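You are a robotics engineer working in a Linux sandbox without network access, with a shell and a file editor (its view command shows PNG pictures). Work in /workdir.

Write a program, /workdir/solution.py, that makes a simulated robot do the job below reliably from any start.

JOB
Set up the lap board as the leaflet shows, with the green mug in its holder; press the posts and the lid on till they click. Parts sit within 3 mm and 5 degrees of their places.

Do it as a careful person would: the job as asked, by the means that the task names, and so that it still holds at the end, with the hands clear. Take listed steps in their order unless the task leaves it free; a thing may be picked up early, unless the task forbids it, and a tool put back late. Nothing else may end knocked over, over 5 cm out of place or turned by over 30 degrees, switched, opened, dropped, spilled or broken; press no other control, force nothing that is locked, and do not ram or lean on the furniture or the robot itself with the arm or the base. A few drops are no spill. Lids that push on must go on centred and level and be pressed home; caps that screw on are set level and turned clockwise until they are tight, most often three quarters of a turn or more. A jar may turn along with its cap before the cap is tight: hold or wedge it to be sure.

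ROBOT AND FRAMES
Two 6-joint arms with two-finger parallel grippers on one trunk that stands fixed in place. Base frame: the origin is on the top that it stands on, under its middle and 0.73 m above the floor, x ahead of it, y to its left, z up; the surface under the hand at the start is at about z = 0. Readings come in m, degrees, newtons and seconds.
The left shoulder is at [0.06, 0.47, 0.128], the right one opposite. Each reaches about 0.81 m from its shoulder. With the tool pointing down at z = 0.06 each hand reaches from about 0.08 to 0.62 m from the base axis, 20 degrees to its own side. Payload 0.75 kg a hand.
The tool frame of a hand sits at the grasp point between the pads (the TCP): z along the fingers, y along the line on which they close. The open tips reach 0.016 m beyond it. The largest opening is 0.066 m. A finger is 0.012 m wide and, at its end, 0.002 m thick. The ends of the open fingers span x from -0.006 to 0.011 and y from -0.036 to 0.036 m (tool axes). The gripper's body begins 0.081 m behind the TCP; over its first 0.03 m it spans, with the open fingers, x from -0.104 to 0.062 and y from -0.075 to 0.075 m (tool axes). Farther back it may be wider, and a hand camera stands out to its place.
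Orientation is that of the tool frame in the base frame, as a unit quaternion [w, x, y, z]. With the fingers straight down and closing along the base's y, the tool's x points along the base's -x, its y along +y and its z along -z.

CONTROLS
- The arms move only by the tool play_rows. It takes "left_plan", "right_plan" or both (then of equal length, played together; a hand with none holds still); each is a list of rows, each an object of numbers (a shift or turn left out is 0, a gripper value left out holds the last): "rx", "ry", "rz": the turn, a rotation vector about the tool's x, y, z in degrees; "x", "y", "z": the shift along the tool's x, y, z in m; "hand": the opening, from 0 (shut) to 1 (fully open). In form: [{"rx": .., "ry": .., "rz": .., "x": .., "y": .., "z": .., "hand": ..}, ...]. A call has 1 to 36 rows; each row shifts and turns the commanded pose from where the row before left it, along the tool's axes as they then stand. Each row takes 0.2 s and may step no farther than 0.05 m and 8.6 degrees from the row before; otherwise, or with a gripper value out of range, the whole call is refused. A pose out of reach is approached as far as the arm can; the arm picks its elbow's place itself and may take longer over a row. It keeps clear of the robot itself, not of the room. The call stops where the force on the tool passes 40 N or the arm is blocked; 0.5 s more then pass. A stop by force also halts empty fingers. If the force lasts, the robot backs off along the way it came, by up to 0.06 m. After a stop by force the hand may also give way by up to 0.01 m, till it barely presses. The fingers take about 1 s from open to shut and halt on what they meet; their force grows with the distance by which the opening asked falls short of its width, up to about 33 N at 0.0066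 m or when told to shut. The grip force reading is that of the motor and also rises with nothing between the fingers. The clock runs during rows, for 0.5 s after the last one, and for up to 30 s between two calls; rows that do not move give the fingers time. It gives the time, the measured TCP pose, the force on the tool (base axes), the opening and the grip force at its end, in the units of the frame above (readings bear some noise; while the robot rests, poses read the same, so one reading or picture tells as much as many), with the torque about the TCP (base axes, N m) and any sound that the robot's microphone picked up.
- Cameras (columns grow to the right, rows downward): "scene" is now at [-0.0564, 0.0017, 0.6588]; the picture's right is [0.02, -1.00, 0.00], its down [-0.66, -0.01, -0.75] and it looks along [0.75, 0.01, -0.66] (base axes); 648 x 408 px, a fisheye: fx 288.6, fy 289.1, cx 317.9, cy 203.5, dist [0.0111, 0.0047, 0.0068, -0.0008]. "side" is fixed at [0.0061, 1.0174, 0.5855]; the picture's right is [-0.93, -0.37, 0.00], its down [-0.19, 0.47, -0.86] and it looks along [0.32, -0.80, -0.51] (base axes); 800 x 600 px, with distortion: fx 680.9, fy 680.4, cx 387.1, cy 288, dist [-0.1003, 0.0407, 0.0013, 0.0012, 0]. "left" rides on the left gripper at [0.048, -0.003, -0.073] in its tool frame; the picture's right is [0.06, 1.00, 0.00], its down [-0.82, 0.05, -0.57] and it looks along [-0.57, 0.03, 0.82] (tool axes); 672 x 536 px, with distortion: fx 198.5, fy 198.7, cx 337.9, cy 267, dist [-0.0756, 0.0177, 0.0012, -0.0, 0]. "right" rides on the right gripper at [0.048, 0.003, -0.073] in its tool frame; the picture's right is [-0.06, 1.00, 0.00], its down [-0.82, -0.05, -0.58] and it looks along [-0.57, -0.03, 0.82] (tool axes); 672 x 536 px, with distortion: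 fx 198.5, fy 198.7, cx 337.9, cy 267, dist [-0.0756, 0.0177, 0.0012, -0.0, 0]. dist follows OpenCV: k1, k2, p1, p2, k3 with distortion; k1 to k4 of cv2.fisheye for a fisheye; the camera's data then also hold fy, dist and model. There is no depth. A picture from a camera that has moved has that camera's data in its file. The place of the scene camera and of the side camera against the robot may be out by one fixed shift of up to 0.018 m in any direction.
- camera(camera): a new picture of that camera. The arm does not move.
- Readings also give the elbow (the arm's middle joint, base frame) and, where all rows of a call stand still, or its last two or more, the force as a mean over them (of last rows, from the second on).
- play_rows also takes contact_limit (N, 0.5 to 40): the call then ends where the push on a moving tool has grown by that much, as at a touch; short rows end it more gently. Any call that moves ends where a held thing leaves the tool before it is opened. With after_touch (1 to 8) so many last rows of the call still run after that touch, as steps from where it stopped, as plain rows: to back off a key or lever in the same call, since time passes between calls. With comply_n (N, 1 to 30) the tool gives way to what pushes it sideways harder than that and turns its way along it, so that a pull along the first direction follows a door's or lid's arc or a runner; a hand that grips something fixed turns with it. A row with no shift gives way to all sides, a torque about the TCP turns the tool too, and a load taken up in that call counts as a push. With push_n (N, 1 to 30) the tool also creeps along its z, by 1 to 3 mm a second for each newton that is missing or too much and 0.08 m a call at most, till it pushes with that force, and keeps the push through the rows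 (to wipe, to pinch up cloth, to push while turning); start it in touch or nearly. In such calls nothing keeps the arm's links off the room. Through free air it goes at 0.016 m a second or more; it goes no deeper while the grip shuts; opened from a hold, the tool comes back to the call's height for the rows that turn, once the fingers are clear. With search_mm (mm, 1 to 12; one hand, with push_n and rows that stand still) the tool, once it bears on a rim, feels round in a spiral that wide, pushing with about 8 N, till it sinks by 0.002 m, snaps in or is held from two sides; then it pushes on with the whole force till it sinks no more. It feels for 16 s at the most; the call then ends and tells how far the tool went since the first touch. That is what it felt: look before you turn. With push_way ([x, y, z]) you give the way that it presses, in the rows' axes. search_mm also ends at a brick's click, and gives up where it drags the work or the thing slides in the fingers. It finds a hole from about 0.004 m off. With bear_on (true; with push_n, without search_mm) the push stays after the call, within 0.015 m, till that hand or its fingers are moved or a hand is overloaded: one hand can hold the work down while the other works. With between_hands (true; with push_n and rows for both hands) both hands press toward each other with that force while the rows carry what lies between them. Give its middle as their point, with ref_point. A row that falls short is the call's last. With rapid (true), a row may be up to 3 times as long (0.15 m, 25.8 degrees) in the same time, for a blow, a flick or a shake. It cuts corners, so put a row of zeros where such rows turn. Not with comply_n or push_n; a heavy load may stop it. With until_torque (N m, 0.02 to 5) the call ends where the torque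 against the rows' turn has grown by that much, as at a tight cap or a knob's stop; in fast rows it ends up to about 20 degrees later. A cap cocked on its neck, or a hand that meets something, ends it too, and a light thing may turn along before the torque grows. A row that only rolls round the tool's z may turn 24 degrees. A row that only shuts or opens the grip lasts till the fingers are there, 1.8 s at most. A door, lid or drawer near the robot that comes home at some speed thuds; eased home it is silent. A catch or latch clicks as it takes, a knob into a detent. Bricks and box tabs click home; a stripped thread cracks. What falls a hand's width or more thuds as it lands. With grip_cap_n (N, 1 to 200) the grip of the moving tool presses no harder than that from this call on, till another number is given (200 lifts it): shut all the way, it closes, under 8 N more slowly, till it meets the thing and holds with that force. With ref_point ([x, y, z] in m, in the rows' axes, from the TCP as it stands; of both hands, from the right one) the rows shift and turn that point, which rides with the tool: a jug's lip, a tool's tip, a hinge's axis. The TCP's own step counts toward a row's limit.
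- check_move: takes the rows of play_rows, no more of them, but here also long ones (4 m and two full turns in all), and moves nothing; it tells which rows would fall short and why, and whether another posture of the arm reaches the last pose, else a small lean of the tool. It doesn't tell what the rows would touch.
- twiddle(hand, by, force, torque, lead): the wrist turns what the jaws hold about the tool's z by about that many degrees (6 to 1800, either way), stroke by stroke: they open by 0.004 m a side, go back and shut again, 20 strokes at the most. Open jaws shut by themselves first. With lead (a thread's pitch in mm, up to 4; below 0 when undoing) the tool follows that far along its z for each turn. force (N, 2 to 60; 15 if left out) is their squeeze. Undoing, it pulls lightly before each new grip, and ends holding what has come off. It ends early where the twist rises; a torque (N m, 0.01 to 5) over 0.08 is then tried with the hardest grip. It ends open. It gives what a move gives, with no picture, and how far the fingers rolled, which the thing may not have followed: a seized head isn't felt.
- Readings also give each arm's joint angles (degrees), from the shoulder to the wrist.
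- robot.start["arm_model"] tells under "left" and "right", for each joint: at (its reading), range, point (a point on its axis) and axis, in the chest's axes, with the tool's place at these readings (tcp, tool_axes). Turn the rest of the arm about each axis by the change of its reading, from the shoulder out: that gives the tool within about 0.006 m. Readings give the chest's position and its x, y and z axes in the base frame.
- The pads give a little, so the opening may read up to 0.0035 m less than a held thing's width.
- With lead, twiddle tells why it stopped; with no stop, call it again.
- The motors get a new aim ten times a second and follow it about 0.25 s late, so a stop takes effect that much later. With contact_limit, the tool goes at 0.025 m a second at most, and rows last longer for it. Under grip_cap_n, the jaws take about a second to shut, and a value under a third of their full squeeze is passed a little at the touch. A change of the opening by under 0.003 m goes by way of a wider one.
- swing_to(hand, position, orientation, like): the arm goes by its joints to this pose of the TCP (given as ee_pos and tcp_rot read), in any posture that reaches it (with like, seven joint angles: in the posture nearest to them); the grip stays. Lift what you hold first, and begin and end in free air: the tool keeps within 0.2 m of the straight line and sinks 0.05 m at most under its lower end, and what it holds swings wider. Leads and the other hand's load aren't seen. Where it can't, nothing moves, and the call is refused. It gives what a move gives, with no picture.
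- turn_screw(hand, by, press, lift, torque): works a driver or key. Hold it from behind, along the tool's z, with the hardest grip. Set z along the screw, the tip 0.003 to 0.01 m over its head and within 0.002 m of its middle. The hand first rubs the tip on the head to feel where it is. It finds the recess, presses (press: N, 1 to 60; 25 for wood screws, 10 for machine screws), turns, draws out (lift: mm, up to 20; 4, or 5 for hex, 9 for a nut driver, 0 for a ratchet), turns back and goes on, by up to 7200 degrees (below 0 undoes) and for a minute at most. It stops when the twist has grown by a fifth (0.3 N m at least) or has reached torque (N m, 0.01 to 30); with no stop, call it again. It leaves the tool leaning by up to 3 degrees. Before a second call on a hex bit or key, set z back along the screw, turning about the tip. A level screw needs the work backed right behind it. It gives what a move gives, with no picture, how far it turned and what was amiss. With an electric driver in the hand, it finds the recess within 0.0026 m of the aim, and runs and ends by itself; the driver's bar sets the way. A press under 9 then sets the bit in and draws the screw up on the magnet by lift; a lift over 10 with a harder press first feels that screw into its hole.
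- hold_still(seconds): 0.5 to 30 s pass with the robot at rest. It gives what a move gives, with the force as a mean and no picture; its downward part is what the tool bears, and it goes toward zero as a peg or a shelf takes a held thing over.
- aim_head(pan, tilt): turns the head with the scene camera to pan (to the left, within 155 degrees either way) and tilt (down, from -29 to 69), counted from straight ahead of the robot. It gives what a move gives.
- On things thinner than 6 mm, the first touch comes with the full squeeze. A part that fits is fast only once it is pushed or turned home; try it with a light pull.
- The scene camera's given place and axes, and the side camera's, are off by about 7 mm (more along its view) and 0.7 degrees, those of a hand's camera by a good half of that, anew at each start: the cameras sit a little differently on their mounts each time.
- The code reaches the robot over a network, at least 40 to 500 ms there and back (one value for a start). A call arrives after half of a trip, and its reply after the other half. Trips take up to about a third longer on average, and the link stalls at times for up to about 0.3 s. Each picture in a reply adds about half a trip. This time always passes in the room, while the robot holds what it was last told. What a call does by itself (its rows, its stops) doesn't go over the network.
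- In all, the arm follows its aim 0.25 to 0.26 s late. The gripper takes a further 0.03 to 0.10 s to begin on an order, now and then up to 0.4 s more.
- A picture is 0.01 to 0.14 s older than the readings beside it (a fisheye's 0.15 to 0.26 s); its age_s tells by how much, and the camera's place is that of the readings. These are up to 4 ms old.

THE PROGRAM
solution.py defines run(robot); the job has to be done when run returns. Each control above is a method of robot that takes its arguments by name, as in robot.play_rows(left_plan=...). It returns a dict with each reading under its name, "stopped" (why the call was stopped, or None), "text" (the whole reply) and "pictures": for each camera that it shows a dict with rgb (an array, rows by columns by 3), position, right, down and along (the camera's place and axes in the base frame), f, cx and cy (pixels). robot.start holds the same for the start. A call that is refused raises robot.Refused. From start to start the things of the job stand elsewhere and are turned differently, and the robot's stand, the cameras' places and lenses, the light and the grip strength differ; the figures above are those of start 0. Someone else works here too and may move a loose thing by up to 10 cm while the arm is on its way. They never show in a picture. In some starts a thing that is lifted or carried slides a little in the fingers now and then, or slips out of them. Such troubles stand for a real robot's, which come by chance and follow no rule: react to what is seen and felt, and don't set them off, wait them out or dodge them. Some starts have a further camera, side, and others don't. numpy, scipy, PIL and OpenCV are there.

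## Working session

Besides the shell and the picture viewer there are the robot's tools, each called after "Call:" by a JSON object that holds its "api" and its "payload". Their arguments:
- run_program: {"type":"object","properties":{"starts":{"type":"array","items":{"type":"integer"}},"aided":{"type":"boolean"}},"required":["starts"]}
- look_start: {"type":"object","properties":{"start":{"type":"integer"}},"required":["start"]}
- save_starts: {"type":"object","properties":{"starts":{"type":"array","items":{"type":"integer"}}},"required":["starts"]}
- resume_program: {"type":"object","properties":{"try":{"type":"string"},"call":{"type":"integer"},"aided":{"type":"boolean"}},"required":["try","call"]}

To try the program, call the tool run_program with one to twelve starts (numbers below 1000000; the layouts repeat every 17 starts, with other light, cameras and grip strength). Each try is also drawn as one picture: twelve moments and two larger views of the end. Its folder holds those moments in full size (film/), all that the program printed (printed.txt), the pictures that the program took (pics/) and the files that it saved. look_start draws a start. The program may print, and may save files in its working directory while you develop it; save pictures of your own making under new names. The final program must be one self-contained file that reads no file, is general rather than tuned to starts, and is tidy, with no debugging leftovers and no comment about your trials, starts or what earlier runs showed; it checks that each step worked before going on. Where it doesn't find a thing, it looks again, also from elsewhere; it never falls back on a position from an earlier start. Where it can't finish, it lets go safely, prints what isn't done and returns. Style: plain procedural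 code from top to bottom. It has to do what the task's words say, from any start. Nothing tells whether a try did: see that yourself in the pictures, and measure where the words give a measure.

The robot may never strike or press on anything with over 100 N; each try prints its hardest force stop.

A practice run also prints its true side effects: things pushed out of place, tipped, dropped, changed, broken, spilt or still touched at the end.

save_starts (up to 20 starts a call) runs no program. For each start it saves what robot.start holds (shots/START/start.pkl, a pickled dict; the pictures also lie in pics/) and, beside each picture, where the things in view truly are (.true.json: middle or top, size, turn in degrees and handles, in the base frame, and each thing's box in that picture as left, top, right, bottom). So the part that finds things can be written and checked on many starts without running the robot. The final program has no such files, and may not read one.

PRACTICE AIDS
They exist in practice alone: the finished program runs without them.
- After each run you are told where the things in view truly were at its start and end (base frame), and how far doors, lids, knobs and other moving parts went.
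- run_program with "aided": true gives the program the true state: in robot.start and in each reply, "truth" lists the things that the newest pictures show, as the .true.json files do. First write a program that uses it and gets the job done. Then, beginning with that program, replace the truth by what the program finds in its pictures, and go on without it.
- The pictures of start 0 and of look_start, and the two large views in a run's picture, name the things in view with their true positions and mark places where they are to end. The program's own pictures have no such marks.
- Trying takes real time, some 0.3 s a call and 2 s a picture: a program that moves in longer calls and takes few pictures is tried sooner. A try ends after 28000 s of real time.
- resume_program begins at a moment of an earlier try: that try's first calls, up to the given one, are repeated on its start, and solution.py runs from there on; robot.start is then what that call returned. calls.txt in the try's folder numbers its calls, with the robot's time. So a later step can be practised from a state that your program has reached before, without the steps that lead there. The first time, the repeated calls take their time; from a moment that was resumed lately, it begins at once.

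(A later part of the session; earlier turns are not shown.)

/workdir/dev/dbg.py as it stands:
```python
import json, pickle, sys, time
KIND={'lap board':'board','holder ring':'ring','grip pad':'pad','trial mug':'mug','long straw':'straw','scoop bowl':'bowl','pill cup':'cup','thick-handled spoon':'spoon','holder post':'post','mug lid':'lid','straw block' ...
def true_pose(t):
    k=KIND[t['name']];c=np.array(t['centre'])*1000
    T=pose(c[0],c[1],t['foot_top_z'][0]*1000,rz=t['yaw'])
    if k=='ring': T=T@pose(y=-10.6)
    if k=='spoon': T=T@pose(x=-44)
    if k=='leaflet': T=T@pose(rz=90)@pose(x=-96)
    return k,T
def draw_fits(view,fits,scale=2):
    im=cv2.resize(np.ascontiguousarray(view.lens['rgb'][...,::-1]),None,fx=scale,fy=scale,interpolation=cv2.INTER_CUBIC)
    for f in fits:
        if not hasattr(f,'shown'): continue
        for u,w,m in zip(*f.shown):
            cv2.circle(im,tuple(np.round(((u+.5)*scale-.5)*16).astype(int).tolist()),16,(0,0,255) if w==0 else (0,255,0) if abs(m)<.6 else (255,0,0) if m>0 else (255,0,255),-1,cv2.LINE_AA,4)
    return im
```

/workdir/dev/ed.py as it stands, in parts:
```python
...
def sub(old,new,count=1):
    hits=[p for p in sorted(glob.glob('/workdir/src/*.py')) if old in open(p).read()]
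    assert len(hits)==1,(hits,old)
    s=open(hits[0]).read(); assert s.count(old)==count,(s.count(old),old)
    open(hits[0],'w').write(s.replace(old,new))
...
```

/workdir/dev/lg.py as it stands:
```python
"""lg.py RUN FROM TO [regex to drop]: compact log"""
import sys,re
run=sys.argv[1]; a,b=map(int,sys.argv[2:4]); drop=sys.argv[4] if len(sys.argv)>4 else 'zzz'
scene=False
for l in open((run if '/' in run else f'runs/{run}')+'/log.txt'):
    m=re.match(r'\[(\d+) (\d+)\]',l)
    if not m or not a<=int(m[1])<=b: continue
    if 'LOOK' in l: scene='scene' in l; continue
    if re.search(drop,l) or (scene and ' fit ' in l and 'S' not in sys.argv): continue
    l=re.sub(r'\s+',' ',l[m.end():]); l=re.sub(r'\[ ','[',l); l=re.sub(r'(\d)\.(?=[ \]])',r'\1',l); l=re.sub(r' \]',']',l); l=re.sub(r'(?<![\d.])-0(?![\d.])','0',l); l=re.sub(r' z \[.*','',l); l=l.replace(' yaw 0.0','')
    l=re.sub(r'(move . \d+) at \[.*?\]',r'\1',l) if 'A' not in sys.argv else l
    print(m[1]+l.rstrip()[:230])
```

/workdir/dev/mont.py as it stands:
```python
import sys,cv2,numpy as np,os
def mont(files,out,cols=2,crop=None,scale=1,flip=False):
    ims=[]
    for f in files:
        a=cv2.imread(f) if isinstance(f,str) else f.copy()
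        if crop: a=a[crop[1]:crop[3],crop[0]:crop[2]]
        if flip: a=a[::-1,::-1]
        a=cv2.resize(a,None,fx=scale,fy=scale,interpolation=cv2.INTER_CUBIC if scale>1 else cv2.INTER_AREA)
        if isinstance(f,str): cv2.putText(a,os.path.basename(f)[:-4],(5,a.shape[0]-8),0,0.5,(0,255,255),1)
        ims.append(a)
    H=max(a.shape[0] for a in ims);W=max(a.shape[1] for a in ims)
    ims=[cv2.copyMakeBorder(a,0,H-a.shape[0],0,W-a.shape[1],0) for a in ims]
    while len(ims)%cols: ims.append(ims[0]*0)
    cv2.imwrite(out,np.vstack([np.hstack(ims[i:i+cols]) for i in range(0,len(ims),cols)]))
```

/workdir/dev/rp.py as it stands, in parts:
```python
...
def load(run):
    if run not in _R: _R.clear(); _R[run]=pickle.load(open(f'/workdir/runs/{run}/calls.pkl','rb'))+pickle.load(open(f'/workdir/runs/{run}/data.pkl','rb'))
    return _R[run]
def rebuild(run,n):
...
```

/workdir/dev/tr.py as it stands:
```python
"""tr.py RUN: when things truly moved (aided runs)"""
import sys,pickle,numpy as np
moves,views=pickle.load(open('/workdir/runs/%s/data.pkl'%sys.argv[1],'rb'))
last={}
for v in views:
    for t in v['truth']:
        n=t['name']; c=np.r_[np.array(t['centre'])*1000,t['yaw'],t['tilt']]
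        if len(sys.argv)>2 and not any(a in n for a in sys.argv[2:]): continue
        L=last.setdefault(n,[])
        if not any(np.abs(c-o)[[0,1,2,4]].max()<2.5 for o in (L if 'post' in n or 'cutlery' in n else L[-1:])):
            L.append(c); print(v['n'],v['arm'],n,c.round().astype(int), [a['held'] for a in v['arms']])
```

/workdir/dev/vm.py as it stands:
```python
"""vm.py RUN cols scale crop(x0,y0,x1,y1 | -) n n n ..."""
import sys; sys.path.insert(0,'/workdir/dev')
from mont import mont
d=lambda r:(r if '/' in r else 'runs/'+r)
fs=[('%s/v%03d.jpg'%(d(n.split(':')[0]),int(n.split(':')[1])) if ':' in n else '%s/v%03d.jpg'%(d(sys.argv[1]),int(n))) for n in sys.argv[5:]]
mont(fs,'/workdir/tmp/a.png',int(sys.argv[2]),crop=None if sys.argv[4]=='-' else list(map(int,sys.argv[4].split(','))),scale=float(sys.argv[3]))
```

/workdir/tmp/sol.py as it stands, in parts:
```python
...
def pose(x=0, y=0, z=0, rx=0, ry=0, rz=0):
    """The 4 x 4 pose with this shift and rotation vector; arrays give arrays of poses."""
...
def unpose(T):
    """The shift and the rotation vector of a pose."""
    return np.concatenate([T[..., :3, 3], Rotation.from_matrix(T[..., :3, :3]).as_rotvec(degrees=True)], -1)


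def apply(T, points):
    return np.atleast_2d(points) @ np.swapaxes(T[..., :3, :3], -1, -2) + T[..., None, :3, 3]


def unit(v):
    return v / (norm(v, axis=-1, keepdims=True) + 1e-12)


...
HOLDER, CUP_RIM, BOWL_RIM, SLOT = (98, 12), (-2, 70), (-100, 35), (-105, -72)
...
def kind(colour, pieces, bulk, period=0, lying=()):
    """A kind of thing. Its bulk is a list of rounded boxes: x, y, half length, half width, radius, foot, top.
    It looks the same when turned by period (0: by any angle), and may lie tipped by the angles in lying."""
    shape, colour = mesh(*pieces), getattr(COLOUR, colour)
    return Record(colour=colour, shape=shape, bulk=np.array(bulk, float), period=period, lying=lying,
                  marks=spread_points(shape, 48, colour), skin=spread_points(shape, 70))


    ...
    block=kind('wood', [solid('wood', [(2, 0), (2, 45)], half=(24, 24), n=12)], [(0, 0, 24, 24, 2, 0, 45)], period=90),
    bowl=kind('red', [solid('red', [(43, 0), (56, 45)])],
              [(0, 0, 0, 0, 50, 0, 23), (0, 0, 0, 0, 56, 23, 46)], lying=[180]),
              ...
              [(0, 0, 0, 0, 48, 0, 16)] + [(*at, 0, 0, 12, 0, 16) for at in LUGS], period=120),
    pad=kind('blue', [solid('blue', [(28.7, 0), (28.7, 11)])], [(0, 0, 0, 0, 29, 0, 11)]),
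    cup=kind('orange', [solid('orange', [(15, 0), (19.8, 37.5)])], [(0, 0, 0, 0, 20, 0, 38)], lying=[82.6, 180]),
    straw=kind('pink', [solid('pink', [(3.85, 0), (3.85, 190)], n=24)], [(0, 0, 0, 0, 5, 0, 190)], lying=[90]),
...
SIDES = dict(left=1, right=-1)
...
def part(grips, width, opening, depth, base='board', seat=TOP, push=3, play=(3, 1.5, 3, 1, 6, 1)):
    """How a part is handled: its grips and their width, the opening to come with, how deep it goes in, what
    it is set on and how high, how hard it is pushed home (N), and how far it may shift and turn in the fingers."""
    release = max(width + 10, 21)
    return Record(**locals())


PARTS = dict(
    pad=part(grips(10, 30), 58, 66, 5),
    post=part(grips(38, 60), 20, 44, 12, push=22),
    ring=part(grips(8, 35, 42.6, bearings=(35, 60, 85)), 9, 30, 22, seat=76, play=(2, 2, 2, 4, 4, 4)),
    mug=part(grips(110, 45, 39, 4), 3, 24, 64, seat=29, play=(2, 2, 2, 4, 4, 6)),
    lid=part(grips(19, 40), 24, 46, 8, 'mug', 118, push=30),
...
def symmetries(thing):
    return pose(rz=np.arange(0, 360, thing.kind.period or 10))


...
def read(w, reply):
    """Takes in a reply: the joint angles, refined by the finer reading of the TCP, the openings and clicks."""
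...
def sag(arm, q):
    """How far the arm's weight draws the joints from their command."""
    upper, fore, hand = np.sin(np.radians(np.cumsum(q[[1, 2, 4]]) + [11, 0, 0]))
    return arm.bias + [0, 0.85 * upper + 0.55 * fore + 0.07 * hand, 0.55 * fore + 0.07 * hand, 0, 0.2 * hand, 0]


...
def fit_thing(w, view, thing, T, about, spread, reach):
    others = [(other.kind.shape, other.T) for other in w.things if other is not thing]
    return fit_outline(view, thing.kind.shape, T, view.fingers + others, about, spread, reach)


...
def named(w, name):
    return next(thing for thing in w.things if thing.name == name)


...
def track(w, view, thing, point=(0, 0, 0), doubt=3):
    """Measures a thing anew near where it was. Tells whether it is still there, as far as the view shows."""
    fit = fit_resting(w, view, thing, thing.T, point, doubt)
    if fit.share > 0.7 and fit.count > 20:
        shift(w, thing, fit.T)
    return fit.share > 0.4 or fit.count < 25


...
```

```bash
cd /workdir && python dev/tr.py 008_start0 bowl spoon cup board | cut -c1-110; python dev/lg.py 008_start0 457 535 'search|plan|PARK|fit (block|leaflet|mug|ring|cup|straw|lid|spoon|post|pad)|move' A | cut -c1-170 | head -60
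```

```text
9 None lap board [ 297   54   14 -179    0] [None, None]
9 None scoop bowl [277 293  23  -2   0] [None, None]
9 None pill cup [498 390  19 -41   0] [None, None]
9 None thick-handled spoon [ 227 -207   13  178    0] [None, None]
419 left pill cup [500 389  69 -41   0] ['cup', None]
422 left pill cup [297 -17  65 -91   1] ['cup', None]
426 left pill cup [300 -16  53 -91   1] ['cup', None]
436 left pill cup [300 -17  37 -91   0] ['cup', None]
457 left scoop bowl [279 293  73  -2   1] ['bowl', None]
460 left scoop bowl [396  21  66  50   1] ['bowl', None]
466 left scoop bowl [397  21  53  50   1] ['bowl', None]
476 left scoop bowl [399  20  42  50   1] ['bowl', None]
480 left scoop bowl [397  22  65  51   1] ['bowl', None]
485 left scoop bowl [397  22  55  51   1] ['bowl', None]
491 left scoop bowl [399  20  42  52   1] ['bowl', None]
495 left scoop bowl [397  22  67  51   1] ['bowl', None]
499 left scoop bowl [398  22  55  51   0] ['bowl', None]
511 left scoop bowl [399  19  42  51   1] ['bowl', None]
515 left scoop bowl [397  21  68  51   1] ['bowl', None]
519 left scoop bowl [398  22  55  51   1] ['bowl', None]
530 left scoop bowl [398  20  41  52   1] ['bowl', None]
553 left scoop bowl [399  20  86  52   2] ['bowl', None]
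556 left scoop bowl [397  22  66  61   1] ['bowl', None]
561 left scoop bowl [397  21  54  61   1] ['bowl', None]
569 left scoop bowl [399  21  41  62   1] ['bowl', None]
573 left scoop bowl [397  23  65  62   1] ['bowl', None]
578 left scoop bowl [396  21  53  61   1] ['bowl', None]
586 left scoop bowl [398  21  42  61   1] ['bowl', None]
608 right thick-handled spoon [ 227 -208   63  178    0] [None, 'spoon']
611 right thick-handled spoon [ 120 -192   30  -89    0] [None, 'spoon']
614 right thick-handled spoon [ 119 -192   19  -89    0] [None, 'spoon']
628 None thick-handled spoon [ 118 -194   13  -89    0] [None, None]
644 left thick-handled spoon [ 118 -192   54  -89    1] ['spoon', None]
648 left thick-handled spoon [ 359  132   58 -178    1] ['spoon', None]
652 left thick-handled spoon [ 355  127   43 -179    1] ['spoon', None]
659 left thick-handled spoon [ 357  126   32 -178    0] ['spoon', None]
663 left thick-handled spoon [ 355  126   54 -179    1] ['spoon', None]
666 left thick-handled spoon [ 355  126   44 -179    0] ['spoon', None]
672 left thick-handled spoon [ 354  128   31 -178    0] ['spoon', None]
676 left thick-handled spoon [ 351  127   53 -178    2] ['spoon', None]
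681 left thick-handled spoon [ 356  127   43 -179    1] ['spoon', None]
690 left thick-handled spoon [ 357  126   33 -179    1] ['spoon', None]
694 left thick-handled spoon [ 355  125   54 -179    1] ['spoon', None]
698 left thick-handled spoon [ 355  128   45 -179    1] ['spoon', None]
708 left thick-handled spoon [ 357  126   32 -178    1] ['spoon', None]
730 left thick-handled spoon [ 355  128   79 -179    1] ['spoon', None]
733 left thick-handled spoon [ 352  127   58 -179    1] ['spoon', None]
737 left thick-handled spoon [ 353  127   44 -179    1] ['spoon', None]
743 left thick-handled spoon [ 355  127   31 -178    0] ['spoon', None]
457 PLACE left board
464 settle 4 miss [0.1 -0.8 -1.4] [0 0.1 0.2] bias [0.11 -0.16 0.08 0.08 0.54 0.22]
471 settle 5 miss [0.4 -0.5 0.9] [-0.1 0 0] bias [0.13 -0.19 0.1 -0.04 0.53 0.22]
471 SEAT left
473 press 3 2 miss [1.3 -1.1 2.1] [-0.3 -0.3 -0.1] F [1.2 -1.3 3.6] open 3.1 clicks 4
474 press 0 1 miss [1.1 -0.9 0.3] [-0.2 -0.2 0.1] F [2.4 -2.1 -1] open 3.1 clicks 4
476 misfit bowl [3 2.6 0.9]
483 settle 3 miss [0.4 0.2 1.2] [0.1 0.1 -0.1] bias [0.16 -0.14 0.09 0.05 0.54 0.32]
486 settle 1 miss [0.3 0.1 0.9] [0.1 0 -0.1] bias [0.17 -0.16 0.1 0.07 0.52 0.32]
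486 SEAT left
488 press 3 2 miss [1.4 -1.5 2.2] [-0.4 -0.4 0.1] F [2.8 -1.9 5.1] open 3.1 clicks 4
489 press 0 1 miss [0 -0.6 0.3] [-0.2 0.1 0.1] F [1.3 -0.5 -1] open 3.1 clicks 4
491 misfit bowl [3.2 2.6 1]
497 settle 2 miss [1 0.2 1.1] [-0.2 -0.3 0] bias [0.19 -0.34 0.56 0.04 -0.01 0.33]
506 settle 7 miss [0.6 0.8 -0.5] [0.3 0 0] bias [0.2 -0.29 0.5 0.06 0.33 0.34]
506 SEAT left
508 press 3 2 miss [1.4 -2 2] [-0.6 -0.3 0] F [1.4 0.2 3.6] open 3.1 clicks 4
509 press 0 1 miss [0.5 -1.2 0.6] [-0.3 0 0.1] F [-0.5 1.4 1.1] open 3.1 clicks 4
511 misfit bowl [3.7 2.8 1.2]
517 settle 2 miss [-0.1 0.7 1] [0.6 0.2 -0.2] bias [0.19 -0.21 0.4 -0.03 0.31 0.34]
525 settle 6 miss [0.1 0.4 0.3] [0.3 0.1 -0.1] bias [0.21 -0.2 0.24 0 0.29 0.35]
525 SEAT left
527 press 3 2 miss [1.9 -1.5 2] [-0.4 -0.3 0.2] F [0.7 -0.2 3.2] open 3.1 clicks 4
528 press 0 1 miss [-0.4 -0.2 0] [0 0.1 0] F [1.3 -1.5 -1] open 3.1 clicks 4
530 misfit bowl [2.2 2.4 0.6]
530 RELEASE left
531 fingers (21,) -> 20.9 0.1
532 INSPECT left bowl board
534 misfit bowl [2.6 1 0.3]
534 TROUBLE inspect the bowl does not sit well
534 CLEAR_HAND left
```

```bash
cd /workdir && python dev/vm.py 008_start0 3 0.62 300,50,1050,750 95 99 476 534 659 712
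```

```text
(no output)
```

View /workdir/tmp/a.png

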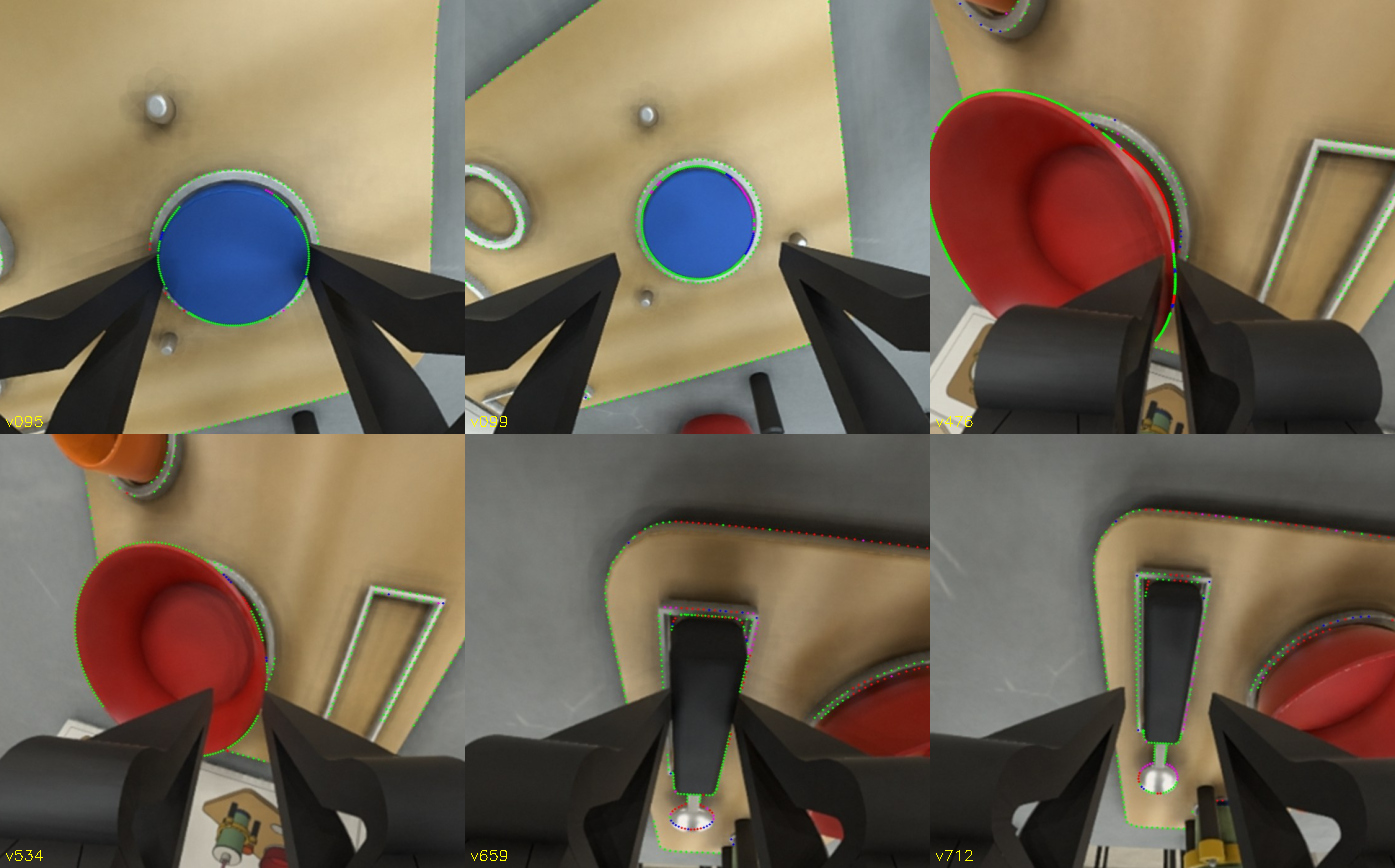

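```bash
cd /workdir && export OMP_NUM_THREADS=1 OPENBLAS_NUM_THREADS=1 && python - <<'E'
import json,glob
f=sorted(glob.glob('shots/0/**/*scene*.true.json',recursive=True))[0]
for t in json.load(open(f)) if isinstance(json.load(open(f)),list) else json.load(open(f))['things']: print({k:v for k,v in t.items() if k in('name','size','foot_top_z')})
E
cat > tmp/z1.py <<'E'
exec(open('/workdir/dev/rp.py').read())
out=[]
for run in sys.argv[2:]:
    start,calls,moves,views=load(run)
    for v in views:
        if not v['arm'] or v['n']<52: continue
        w,arm,view,v=rebuild(run,v['n'])
        for t in w.things:
            if t is arm.held or t.name in('leaflet','straw','block') or t.T[2,3]<-100 or t.T[2,2]<.99: continue
            c=apply(t.T,t.kind.marks).mean(0); p=apply(inv(view.T),c)[0]
            if unit(p)[2]<.75 or norm(p)>330: continue
            f=fit_thing(w,view,t,t.T,pose(*c),[6,6,.3,.2,.2,5],10)
            if f.share<.7: continue
            f=fit_thing(w,view,t,f.T,pose(*c),[6,6,8,.2,.2,5],5)
            if f.share<.8 or f.count<40: continue
            out.append((run,v['n'],arm.name,t.name,norm(p),view.T[2,3]-c[2],f.T[2,3]-t.T[2,3],np.sqrt(inv(f.firmness)[2,2]),f.share,f.count,t.T[2,3]))
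pickle.dump(out,open(sys.argv[1],'wb'))
E
(python tmp/z1.py tmp/z1a.pkl 008_start0 008_start1 008_start5 & python tmp/z1.py tmp/z1b.pkl 008_start12 008_start13 008_start2; wait)
cat > tmp/z2.py <<'E'
import pickle,numpy as np
o=pickle.load(open('tmp/z1a.pkl','rb'))+pickle.load(open('tmp/z1b.pkl','rb'))
for n in 'board pad post ring mug lid cup bowl spoon'.split():
    s=n.ljust(6)
    for a,b in((0,125),(125,170),(170,230),(230,330)):
        d=np.array([r[6] for r in o if r[3]==n and a<=r[4]<b and r[7]<3])
        s+=' | %3d %5.1f ±%3.1f'%(len(d),np.median(d),1.48*np.median(abs(d-np.median(d)))) if len(d) else ' |               '
    print(s)
E
python tmp/z2.py
```

```text
{'name': 'lap board', 'size': [0.36, 0.22, 0.028], 'foot_top_z': [0.0, 0.028]}
{'name': 'holder ring', 'size': [0.122, 0.115, 0.016], 'foot_top_z': [0.0, 0.016]}
{'name': 'grip pad', 'size': [0.058, 0.058, 0.011], 'foot_top_z': [0.0, 0.011]}
{'name': 'trial mug', 'size': [0.082, 0.081, 0.125], 'foot_top_z': [0.0, 0.125]}
{'name': 'long straw', 'size': [0.008, 0.008, 0.19], 'foot_top_z': [0.005, 0.195]}
{'name': 'scoop bowl', 'size': [0.112, 0.11, 0.046], 'foot_top_z': [0.0, 0.046]}
{'name': 'pill cup', 'size': [0.04, 0.04, 0.038], 'foot_top_z': [0.0, 0.038]}
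{'name': 'thick-handled spoon', 'size': [0.189, 0.036, 0.025], 'foot_top_z': [0.0, 0.025]}
{'name': 'holder post', 'size': [0.02, 0.02, 0.079], 'foot_top_z': [0.0, 0.079]}
{'name': 'holder post', 'size': [0.02, 0.02, 0.079], 'foot_top_z': [0.0, 0.079]}
{'name': 'holder post', 'size': [0.02, 0.02, 0.079], 'foot_top_z': [0.0, 0.079]}
{'name': 'mug lid', 'size': [0.085, 0.085, 0.031], 'foot_top_z': [0.0, 0.031]}
{'name': 'leaflet', 'size': [0.42, 0.193, 0.265], 'foot_top_z': [0.0, 0.265]}
{'name': 'straw block', 'size': [0.052, 0.052, 0.045], 'foot_top_z': [0.0, 0.045]}
board  |                |  13   0.2 ±0.2 |  46  -0.1 ±0.6 |  40  -0.5 ±0.6
pad    |   9  -0.2 ±1.0 |  22   1.1 ±1.4 |   9   3.7 ±3.6 |               
post   |  18   0.9 ±0.7 |  28   0.1 ±0.6 |  42   0.2 ±0.5 |  12   0.2 ±0.6
ring   |   6   0.1 ±1.1 |   9   0.1 ±0.3 |  15   0.8 ±0.4 |   6   0.6 ±0.4
mug    |   3  -0.8 ±0.1 |   6  -0.5 ±0.7 |   4   0.3 ±1.1 |   5  -1.1 ±0.7
lid    |   5   1.5 ±0.4 |  12   0.3 ±1.1 |   2   0.5 ±0.8 |   1  -0.9 ±0.0
cup    |   1   3.4 ±0.0 |   4   1.5 ±2.2 |   1   0.6 ±0.0 |   3  -0.8 ±0.0
bowl   |   1   1.1 ±0.0 |   7   0.5 ±1.8 |   7   1.5 ±0.2 |  26   0.8 ±0.9
spoon  |   2   0.8 ±0.9 |   2   0.4 ±1.0 |   7   0.1 ±0.3 |  20   0.2 ±2.3
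```

```bash
cd /workdir && export OMP_NUM_THREADS=1 OPENBLAS_NUM_THREADS=1 && cat > tmp/m1.py <<'E'
exec(open('/workdir/dev/rp.py').read())
D=[]
for run in '008_start0 008_start1 008_start2 008_start5 008_start12 008_start13'.split():
    start,calls,moves,views=load(run)
    for n,name,q0,way,q1,cmd,b0,a,k in moves:
        txt=calls[n-1][2]['text']
        free=not(a and a[0] is False) and 'reach' not in txt
        D.append(dict(run=run,n=n,arm=name,q0=q0,way=way,q1=q1,cmd=cmd,b0=b0,free=free,F=calls[n-1][2][name+'_ft_force'],op=calls[n-1][2][name+'_opening'],gf=calls[n-1][2][name+'_grip_force']))
pickle.dump(D,open('tmp/moves.pkl','wb'))
E
python tmp/m1.py; cat > tmp/m2.py <<'E'
exec(open('/workdir/dev/rp.py').read())
D=pickle.load(open('tmp/moves.pkl','rb')); z=Record(bias=np.zeros(6))
for run in dict.fromkeys(d['run'] for d in D):
  for arm in SIDES:
    M=[d for d in D if d['run']==run and d['arm']==arm and d['free']]
    if len(M)<25: continue
    e=np.array([d['q1']-d['cmd']-sag(z,d['q1']) for d in M]); mv=np.array([d['q1']-d['q0'] for d in M]); last=np.array([d['way'][-1]-np.vstack([d['q0'],d['way']])[-2] for d in M])
    s=run[4:].ljust(8)+arm[0]+'%4d'%len(M)
    for j in range(6):
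        ok=(abs(mv[:,j])>.15)&(np.sign(mv[:,j])==np.sign(last[:,j]))&(abs(last[:,j])>.04)
        up,dn=e[ok&(mv[:,j]>0),j],e[ok&(mv[:,j]<0),j]
        r=np.r_[up-np.median(up),dn-np.median(dn)]
        s+=' | %5.2f %4.2f ±%.2f'%((np.median(up)+np.median(dn))/2,(np.median(dn)-np.median(up))/2,1.48*np.median(abs(r)))
    print(s)
E
python tmp/m2.py
```

```text
start0  l 199 |  0.17 0.21 ±0.27 | -0.13 0.75 ±0.33 |  0.21 0.51 ±0.46 | -0.04 0.10 ±0.17 |  0.20 0.05 ±0.32 |  0.28 0.31 ±0.25
start0  r 101 |  0.04 0.49 ±0.35 |  0.11 0.57 ±0.25 |  0.18 0.50 ±0.41 | -0.04 0.06 ±0.21 |  0.04 0.10 ±0.32 | -0.03 0.36 ±0.37
start1  l  78 |  1.34 -1.06 ±3.83 | -1.02 -0.47 ±1.90 | -2.29 -1.62 ±0.78 |  0.01 0.28 ±0.76 |  1.81 -1.19 ±1.21 |  0.19 0.08 ±0.72
start1  r  32 |  0.23 0.41 ±0.42 |  0.19 0.59 ±0.17 | -0.11 0.48 ±0.16 |  0.07 0.19 ±0.39 |  0.14 0.06 ±0.20 |  0.18 0.47 ±0.36
start2  l 156 |  0.12 0.34 ±0.37 |  0.15 0.55 ±0.34 | -0.20 0.47 ±0.40 | -0.10 0.18 ±0.32 |  0.25 0.08 ±0.32 |  0.30 0.25 ±0.50
start2  r 140 |  0.05 0.32 ±0.14 |  0.06 0.49 ±0.27 |  0.02 0.48 ±0.27 | -0.40 0.22 ±0.32 |  0.15 0.14 ±0.30 |  0.07 0.44 ±0.28
start5  l 121 | -0.08 0.30 ±0.36 |  0.06 0.57 ±0.29 | -0.05 0.60 ±0.28 |  0.05 0.13 ±0.21 |  0.13 0.19 ±0.21 |  0.05 0.30 ±0.24
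start5  r  60 |  0.05 0.17 ±0.10 |  0.02 0.51 ±0.23 |  0.07 0.58 ±0.15 | -0.14 0.22 ±0.27 |  0.10 0.25 ±0.22 | -0.01 0.32 ±0.28
start12 l  86 | -0.04 0.21 ±0.29 |  0.07 0.55 ±0.30 |  0.01 0.40 ±0.27 |  0.18 0.24 ±0.35 |  0.06 0.13 ±0.23 |  0.06 0.18 ±0.28
start12 r  43 | -0.03 0.36 ±0.27 |  0.27 0.54 ±0.40 | -0.10 0.60 ±0.31 | -0.09 0.22 ±0.32 |  0.17 0.24 ±0.38 | -0.15 0.40 ±0.22
start13 l  66 |  0.04 0.25 ±0.20 | -0.03 0.50 ±0.29 |  0.09 0.46 ±0.29 | -0.03 0.32 ±0.34 | -0.05 0.03 ±0.28 |  0.21 0.13 ±0.27
start13 r  61 | -0.00 0.31 ±0.17 |  0.05 0.52 ±0.16 |  0.11 0.44 ±0.31 |  0.08 0.09 ±0.18 | -0.01 0.12 ±0.23 | -0.12 0.30 ±0.18
```

```bash
cd /workdir && export OMP_NUM_THREADS=1 OPENBLAS_NUM_THREADS=1 && cat > tmp/m3.py <<'E'
exec(open('/workdir/dev/rp.py').read())
D=pickle.load(open('tmp/moves.pkl','rb')); z=Record(bias=np.zeros(6))
for d in D:
    if d['run']=='008_start0' and (66<=d['n']<=97 or 495<=d['n']<=526):
        mv=d['q1']-d['q0']; want=d['way'][-1]-d['q0']; e=d['q1']-d['cmd']-sag(z,d['q1'])
        print(d['n'],len(d['way']),'FC'[not d['free']],' | '.join('%5.2f %5.2f %5.2f'%(want[j],mv[j],e[j]) for j in (0,1,2,4)))
E
python tmp/m3.py
```

```text
66 28 F 57.77 57.80  0.14 | 13.95 14.05  1.00 | -23.05 -23.80 -1.57 |  8.45  8.92  0.83
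69 2 F -0.04 -0.11  0.17 |  0.69  0.44 -0.49 |  1.36  1.82 -0.62 | -1.74 -2.00  0.26
72 2 F -0.00 -0.03  0.09 |  0.44  0.17 -0.60 | -0.13  0.01 -0.02 | -0.34 -0.37  0.40
73 2 F  0.02  0.00  0.03 |  0.27  0.08 -0.61 | -0.11 -0.04 -0.04 | -0.05 -0.12  0.28
74 3 C  0.02 -0.02  0.04 |  0.77  0.52 -0.75 |  0.68  0.91 -0.62 | -1.21 -1.10  0.51
79 4 F  0.04  0.01  0.04 | -1.24 -1.10  0.85 | -2.40 -1.60  0.72 |  3.26  3.15  0.02
80 1 F  0.02 -0.02 -0.07 |  1.64  1.07 -1.01 | -4.02 -3.12  1.10 |  3.48  3.05 -0.33
83 2 F  0.07 -0.00 -0.18 | -0.03  0.02  0.20 |  2.42  2.52 -0.15 | -3.45 -3.49  0.16
86 2 F  0.06  0.01 -0.14 | -0.33 -0.01  0.89 |  1.20  0.36 -1.06 | -1.50 -0.74  0.95
87 2 F  0.04 -0.00 -0.12 | -0.39 -0.03  1.05 |  1.01  0.89 -0.63 | -0.98 -1.04  0.39
88 2 F  0.04 -0.00 -0.14 | -0.50 -0.02  1.29 |  0.45  0.09 -0.91 | -0.30  0.00  0.73
89 2 F  0.04  0.02 -0.14 | -0.49 -0.49  0.98 |  0.38  0.65 -0.40 | -0.31 -0.46  0.39
90 2 F  0.04  0.02 -0.12 | -0.14 -0.20  0.92 | -0.05 -0.03  0.01 | -0.07 -0.03  0.49
91 3 C  0.02 -0.02 -0.07 |  0.56 -0.03 -0.83 |  0.81  1.60  0.21 | -1.41 -2.09 -0.19
97 6 F  0.00  0.03  0.01 | -2.01 -1.98  0.98 | -4.19 -4.15  0.23 |  6.20  6.15  0.19
496 2 F -0.04 -0.02  0.31 |  0.78  0.41 -1.10 |  0.98  1.31  0.29 | -1.69 -2.19 -0.06
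497 2 F -0.02  0.01  0.27 |  0.25  0.04 -1.07 |  0.17  0.46  0.37 | -0.17 -0.60 -0.16
500 2 F -0.03 -0.05  0.23 |  0.31  0.38 -0.87 |  0.08  0.28  0.41 | -0.11  0.19  0.43
501 2 F  0.00 -0.01  0.17 |  0.00  0.04 -0.28 |  0.00 -0.06  0.57 | -0.55 -0.08  0.70
502 2 F  0.00  0.05  0.23 |  0.00 -0.00 -0.31 |  0.00 -0.19  0.42 | -0.43  0.01  0.83
503 2 F  0.00 -0.02  0.18 |  0.00  0.01 -0.29 |  0.00 -0.03  0.52 | -0.18 -0.32  0.41
504 2 F  0.00  0.00  0.19 |  0.00 -0.01 -0.31 |  0.00 -0.02  0.52 |  0.13 -0.01  0.10
505 2 F  0.00  0.00  0.19 |  0.00  0.01 -0.29 |  0.00 -0.03  0.50 |  0.16  0.08  0.10
506 2 F  0.00  0.02  0.21 |  0.00  0.02 -0.28 |  0.00 -0.05  0.47 |  0.12  0.23  0.26
507 3 C -0.01  0.01  0.23 |  0.73  0.69 -0.93 |  1.21  1.00 -0.08 | -2.03 -2.19  0.30
512 5 F -0.05 -0.02  0.25 | -1.74 -1.54  0.51 | -2.53 -2.37  1.04 |  5.02  4.70 -0.13
513 1 F  0.04  0.01 -0.04 |  0.04 -0.01 -0.87 | -0.56 -0.88  0.62 |  0.77  1.22  0.53
516 2 F  0.00  0.01  0.20 |  0.75  0.86 -0.74 |  1.27  1.07 -0.14 | -1.94 -2.15  0.29
517 2 F  0.00 -0.01  0.19 |  0.00 -0.01 -0.22 |  0.00  0.06  0.43 |  0.42  0.45  0.19
520 2 F -0.02  0.02  0.27 |  0.05  0.01 -0.56 |  0.74  0.45 -0.27 | -1.05 -1.24  0.24
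521 2 F -0.03 -0.01  0.29 | -0.05 -0.01  0.17 |  0.53  0.37 -0.24 | -0.17 -0.24  0.29
522 2 F  0.00 -0.02  0.19 |  0.00  0.03 -0.18 |  0.00 -0.02  0.22 |  0.30  0.08 -0.15
523 2 F  0.00 -0.01  0.19 |  0.00 -0.01 -0.21 |  0.00  0.03  0.26 |  0.24  0.43  0.19
524 2 F  0.00  0.02  0.22 |  0.00 -0.00 -0.20 |  0.00 -0.02  0.22 | -0.17  0.08  0.58
525 2 F  0.00  0.00  0.21 |  0.00 -0.00 -0.20 |  0.00  0.01  0.24 | -0.21 -0.19  0.43
526 3 C  0.00 -0.01  0.20 |  0.70  0.67 -0.84 |  1.40  1.11 -0.43 | -2.31 -2.28  0.45
```

```bash
cd /workdir && export OMP_NUM_THREADS=1 OPENBLAS_NUM_THREADS=1 && cat dev/ed.py && python - <<'E'
import sys; sys.path.insert(0,'dev')
from ed import *
sub("[(28.7, 0), (28.7, 11)]","[(29, 0), (29, 11)]")
sub("[(15, 0), (19.8, 37.5)]","[(15, 0), (19.9, 38)]")
sub("[(43, 0), (56, 45)]","[(42.5, 0), (56, 45.6)]")
E
cat > tmp/i1.py <<'E'
exec(open('/workdir/dev/rp.py').read())
import re
at=dict(pad=HOLDER,ring=HOLDER,mug=HOLDER,cup=CUP_RIM,bowl=BOWL_RIM,spoon=SLOT,lid=(0,0),straw=(0,0))
for run in '008_start0 008_start1 008_start2 008_start5 008_start12 008_start13'.split():
    for l in open(f'runs/{run}/log.txt'):
        m=re.match(r'\[(\d+) \d+\] INSPECT (\w+) (\w+)',l)
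        if not m or m[3]=='post': continue
        w,arm,view,v=rebuild(run,int(m[1])+2); t=named(w,m[3]); part=PARTS[t.name]; base=named(w,part.base)
        spot=pose(*at[t.name],part.seat); track(w,view,base,spot[:3,3])
        goal=min(base.T@spot@symmetries(t),key=lambda g:abs(unpose(inv(g)@t.T)[5])); top=t.kind.bulk[:,6].max(); s=''
        for T,sp in((t.T,[3,3,2,1.5,1.5,3]),(goal,[3,3,.3,.4,.4,3]),(goal,[3,3,.1,.1,.1,3])):
            f=fit_thing(w,view,t,T,T@pose(z=top),sp,10); u=unpose(inv(goal@pose(z=.8*top))@f.T@pose(z=.8*top))
            s+=' | %.2f %4.1f %4.1f %4.1f t%.1f'%(f.share,u[0],u[1],u[2],norm(u[3:5]))
        print(run[9:].ljust(2),m[1].ljust(3),m[3].ljust(5),'%3d'%f.count,s)
E
python tmp/i1.py
```

```text
import glob
def sub(old,new,count=1):
    hits=[p for p in sorted(glob.glob('/workdir/src/*.py')) if old in open(p).read()]
    assert len(hits)==1,(hits,old)
    s=open(hits[0]).read(); assert s.count(old)==count,(s.count(old),old)
    open(hits[0],'w').write(s.replace(old,new))
def func(name,new):
    import re
    for p in sorted(glob.glob('/workdir/src/*.py')):
        s=open(p).read(); m=re.search(r'^def %s\(.*?(?=^\S|\Z)'%name+'',s,re.S|re.M) if 0 else re.search(r'^def %s\(.*\n(?:(?:[ \t].*)?\n)*'%name,s,re.M)
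        if m:
            open(p,'w').write(s[:m.start()]+(new.strip('\n')+('\n\n\n' if name!='run' else '\n') if new else '')+s[m.end():]); return
    raise KeyError(name)
0  97  pad   123  | 0.86 -2.3 -1.6  2.0 t2.9 | 0.85 -1.2 -1.1  0.1 t0.3 | 0.85 -1.1 -1.1  0.0 t0.0
0  134 pad    63  | 0.88  0.1 -0.4  2.2 t2.0 | 0.75  0.1 -0.4  0.1 t0.0 | 0.78  0.1 -0.4  0.0 t0.0
0  270 ring  161  | 0.95 -0.1 -0.2  1.2 t0.1 | 0.96 -0.1  0.0  0.6 t0.4 | 0.89 -0.1  0.1  0.1 t0.0
0  312 mug   101  | 0.99  0.1 -0.8  0.2 t0.8 | 0.99  0.2 -0.8  0.1 t0.3 | 0.96  0.2 -0.8  0.0 t0.0
0  351 lid   107  | 1.00 -0.8  0.3  1.3 t0.3 | 1.00 -0.7  0.5  0.3 t0.2 | 1.00 -0.7  0.6  0.0 t0.0
0  401 straw  66  | 0.93  0.2 -0.3  1.1 t0.2 | 0.95  1.1  0.3  0.0 t0.1 | 0.95  1.1  0.3  0.0 t0.0
0  438 cup   108  | 0.95  1.1 -0.7  0.9 t4.0 | 0.83  1.5 -0.6 -0.0 t0.1 | 0.84  1.5 -0.6 -0.0 t0.0
0  532 bowl  139  | 0.92 -0.9 -2.5  0.4 t0.3 | 0.92 -1.0 -2.5  0.1 t0.1 | 0.91 -1.0 -2.6  0.0 t0.0
0  588 bowl  142  | 0.98 -0.1 -0.4  0.4 t0.3 | 0.98 -0.2 -0.5  0.1 t0.2 | 0.98 -0.2 -0.5  0.0 t0.0
0  710 spoon  35  | 0.82 -3.3  0.3  1.5 t1.6 | 0.70 -0.2  0.8  0.0 t0.1 | 0.73 -0.2  1.1  0.0 t0.0
0  745 spoon  37  | 0.86  2.5 -0.2  3.0 t0.6 | 0.71 -1.0 -0.3  0.0 t0.1 | 0.69 -0.8 -0.3  0.0 t0.0
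1  101 pad    77  | 0.90  1.4 -0.1  0.4 t1.9 | 0.89  1.1 -0.3  0.0 t0.1 | 0.91  1.1 -0.3  0.0 t0.0
2  101 pad    85  | 0.90  0.2 -1.6  0.1 t0.7 | 0.89  0.3 -1.6 -0.0 t0.1 | 0.91  0.3 -1.6 -0.0 t0.0
2  336 ring  156  | 0.99 -0.2  0.0  0.8 t0.8 | 0.98 -0.2 -0.0  0.5 t0.7 | 0.97 -0.3 -0.1  0.1 t0.1
2  537 mug   132  | 0.84  2.6 -1.5 -1.0 t0.5 | 0.82  2.2 -1.3 -0.4 t0.2 | 0.78  1.9 -1.1 -0.1 t0.0
2  605 lid    99  | 1.00  0.1 -0.7  1.4 t1.0 | 1.00 -0.3 -0.9  0.3 t0.4 | 1.00 -0.5 -1.1  0.0 t0.0
2  678 straw  76  | 0.99 -1.0 -0.8  0.5 t0.3 | 0.99  0.2  0.0  0.1 t0.1 | 0.99  0.3  0.2  0.0 t0.0
5  130 pad   172  | 0.98 -0.4  2.1  1.3 t0.7 | 0.97 -0.6  2.8  0.4 t0.1 | 0.97 -0.7  3.0  0.1 t0.0
5  263 ring  162  | 0.98  0.6  0.6  0.8 t0.0 | 0.98  0.7  0.5  0.4 t0.2 | 0.96  0.7  0.4  0.1 t0.1
5  334 mug   132  | 0.97  1.1 -0.8  0.7 t0.7 | 0.94  1.4 -0.8  0.4 t0.4 | 0.92  1.8 -0.9  0.1 t0.1
5  430 lid    83  | 1.00 -0.3  0.9  1.4 t0.3 | 1.00 -0.1  0.4  0.5 t0.3 | 1.00 -0.1  0.0  0.1 t0.1
12 86  pad   144  | 0.84  0.9  0.9  0.0 t2.3 | 0.84  0.8  0.8 -0.1 t0.1 | 0.84  0.8  0.8 -0.0 t0.0
12 227 ring  177  | 0.97 -0.8  0.0  1.0 t0.3 | 0.97 -0.8  0.0  0.6 t0.3 | 0.97 -0.8  0.1  0.1 t0.1
12 267 mug   135  | 0.93  1.5  0.1  0.5 t0.6 | 0.96  1.6  0.3  0.3 t0.4 | 0.93  1.8  0.4  0.1 t0.1
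12 302 lid    77  | 1.00  0.2 -0.2  2.0 t0.5 | 1.00  0.2 -0.4  0.7 t0.3 | 1.00  0.0 -0.7  0.1 t0.0
13 97  pad    64  | 0.90  0.2 -0.3  0.5 t0.9 | 0.91  0.2 -0.5  0.0 t0.1 | 0.91  0.2 -0.5  0.0 t0.0
13 243 ring  187  | 0.93  0.2  0.1  3.3 t0.6 | 0.60  0.7 -1.0  1.2 t0.8 | 0.39  0.4 -1.4  0.1 t0.0
13 280 mug   114  | 0.87  1.6 -0.2  0.3 t0.7 | 0.90  1.5 -0.3  0.1 t0.3 | 0.90  1.5 -0.3  0.0 t0.0
13 316 lid   110  | 1.00 -1.9  0.9  1.3 t0.3 | 1.00 -1.7  0.8  0.3 t0.1 | 1.00 -1.6  0.7  0.0 t0.0
```

```bash
cd /workdir && python dev/tr.py 008_start13 ring mug lid board | cut -c1-100 | tail -16; python dev/lg.py 008_start13 236 246 'search|plan|PARK' A | cut -c1-170;  python dev/lg.py 008_start5 124 132 'search|plan|PARK' A | cut -c1-170
```

```text
9 None trial mug [ 356 -326   63  175    0] [None, None]
9 None mug lid [ 287 -518   16   62    0] [None, None]
226 left holder ring [332 471  60 142   0] ['ring', None]
229 left holder ring [ 355 -149  126  153    0] ['ring', None]
237 left holder ring [ 364 -147  108  154    1] ['ring', None]
245 left holder ring [ 364 -146   84  154    0] [None, None]
262 right trial mug [ 357 -325  113  177    0] [None, 'mug']
265 right trial mug [ 374 -139  175 -150    1] [None, 'mug']
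269 right trial mug [ 369 -135  163 -150    0] [None, 'mug']
282 right trial mug [ 369 -134   92 -149    0] [None, None]
300 right mug lid [ 288 -517   67   62    0] [None, 'lid']
303 right mug lid [ 369 -135  191  116    0] [None, 'lid']
307 right mug lid [ 369 -134  177  116    1] [None, 'lid']
318 right mug lid [ 368 -135  163  116    0] [None, None]
357 left trial mug [ 368 -137   92 -150    0] [None, None]
376 left mug lid [ 368 -138  163  115    0] [None, None]
237 fit ring share 0.92 n 156 moved [0 0 0.1 -0.1 0 0.1] ERR [1.7 18.3 3.1] yaw -0.4 tilt 0.2/1
237 fit board share 0.98 n 86 moved [-0.4 0.1 1.1 -0.2 0.2 0] ERR [3.9 -1.6 1.8] yaw -0.5 tilt 0.3/0
237 settle 0 miss [0.4 -0.1 1] [0.2 0 0.1] bias [-0.01 0.29 -0.01 0.04 0.16 0.11]
237 SEAT left
238 move l 3 at [329.4 -140.4 94.8] miss [0.5 0 -3.1] [-0.05 0.14 0.26 0.28 -0.32 -0.19] F [3.5 -7.5 0.5] open 8.0
239 move l 3 at [329.2 -140.6 87.2] miss [0.3 -0.2 3.3] [-0.06 -0.23 -0.14 0.3 0.08 -0.33] F [2.5 -5.1 2.1] open 8.0
240 press 3 2 miss [0 -0.2 3.1] [-0.4 -0.1 0.3] F [-0.5 -0.1 4] open 8.0 clicks 3
241 press 0 1 miss [0.1 0.3 0] [0 0 0] F [1.6 -3.1 0.3] open 8.0 clicks 3
241 RELEASE left
242 fingers (21,) -> 20.9 0.0
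243 move l 7 at [328.2 -139.8 122.1] miss [-0.4 0.2 0.8] [0.04 -0.76 1.44 -0.31 -0.98 0.32] F [-3.5 4.6 -0.5] open 20.9
243 INSPECT left ring board
245 fit board share 0.88 n 97 moved [0.1 0.1 1.3 -0.3 0.2 0] ERR [4.2 -1.5 1.9] yaw -0.5 tilt 0.3/0
245 fit ring share 0.93 n 190 moved [0.2 0 0.1 0.1 0.4 -0.2] ERR [1.5 17.6 3.2] yaw -0.3 tilt 0.6/0
245 misfit ring [0.2 3.3 0.6]
246 move l 23 at [261.3 469.8 364.1] miss [-1 -0.2 3.1] [0.01 -0.16 -0.51 -0.07 0.22 -0.28] F [1 0.1 2.4] open 20.9
246 SURVEY
124 move r 3 at [247.9 186.3 31.1] miss [0.1 0 3.9] [0.02 -0.29 -0.17 -0.13 0.38 0.29] F [-0.5 1.1 3.9] open 56.5
125 press 3 2 miss [0.8 0.8 3.3] [0.4 -0.2 -0.2] F [0.3 -0.2 3.8] open 56.4 clicks 0
126 press 0 1 miss [0.1 -0.3 0.1] [-0.1 -0.2 0.1] F [0.2 -1.8 0.2] open 56.5 clicks 0
128 fit pad share 0.80 n 187 moved [-0.2 0.1 1.1 0.3 0.2 -0.2] ERR [2.1 3.9 2.1] tilt 0.7/1
128 fit pad share 0.84 n 187 moved [-0.2 0.2 -2.8 0.5 0.3 -0.1] ERR [2.1 4 2.1] tilt 0.8/1
128 fit pad share 0.80 n 187 moved [-1 0.2 -2.7 0.5 12.2 0] ERR [2.1 4 2.1] tilt 0.8/1
128 fit pad share 0.78 n 187 moved [0.7 0.1 -2.8 0.3 -11.8 -0.2] ERR [2.1 3.9 2.1] tilt 0.8/1
128 fit pad share 0.77 n 186 moved [-2 0.2 -2.4 0.4 28.1 -0.1] ERR [2.1 3.9 2.1] tilt 0.8/1
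128 fit pad share 0.83 n 186 moved [1.7 0.2 -2.3 0.3 -27.8 -0.3] ERR [2.1 4 2.1] tilt 0.8/1
128 fit board share 0.86 n 125 moved [0.3 0 2 0.1 0.1 0.1] ERR [2.1 3.7 2.7] tilt 0.1/0
128 misfit pad [1.7 2.6 0.7]
128 RELEASE right
129 fingers (68,) -> 65.8 0.0
130 move r 6 at [249.9 185.6 66.1] miss [0.4 -1.6 -6.4] [-0.03 0.18 0.7 -0.2 -0.42 0.12] F [-0.5 -0.4 -2.1] open 65.8
130 INSPECT right pad board
132 fit board share 0.93 n 168 moved [-0.2 -0.2 1.8 0.3 -0.1 -0.3] ERR [1.4 3.5 2.3] yaw -0.3 tilt 0.3/0
132 fit pad share 0.98 n 173 moved [-0.3 -0.1 -0.5 -1.1 0.2 -0.3] ERR [1.7 4 1.6] tilt 0.8/0
132 misfit pad [1.7 2.1 0.8]
```

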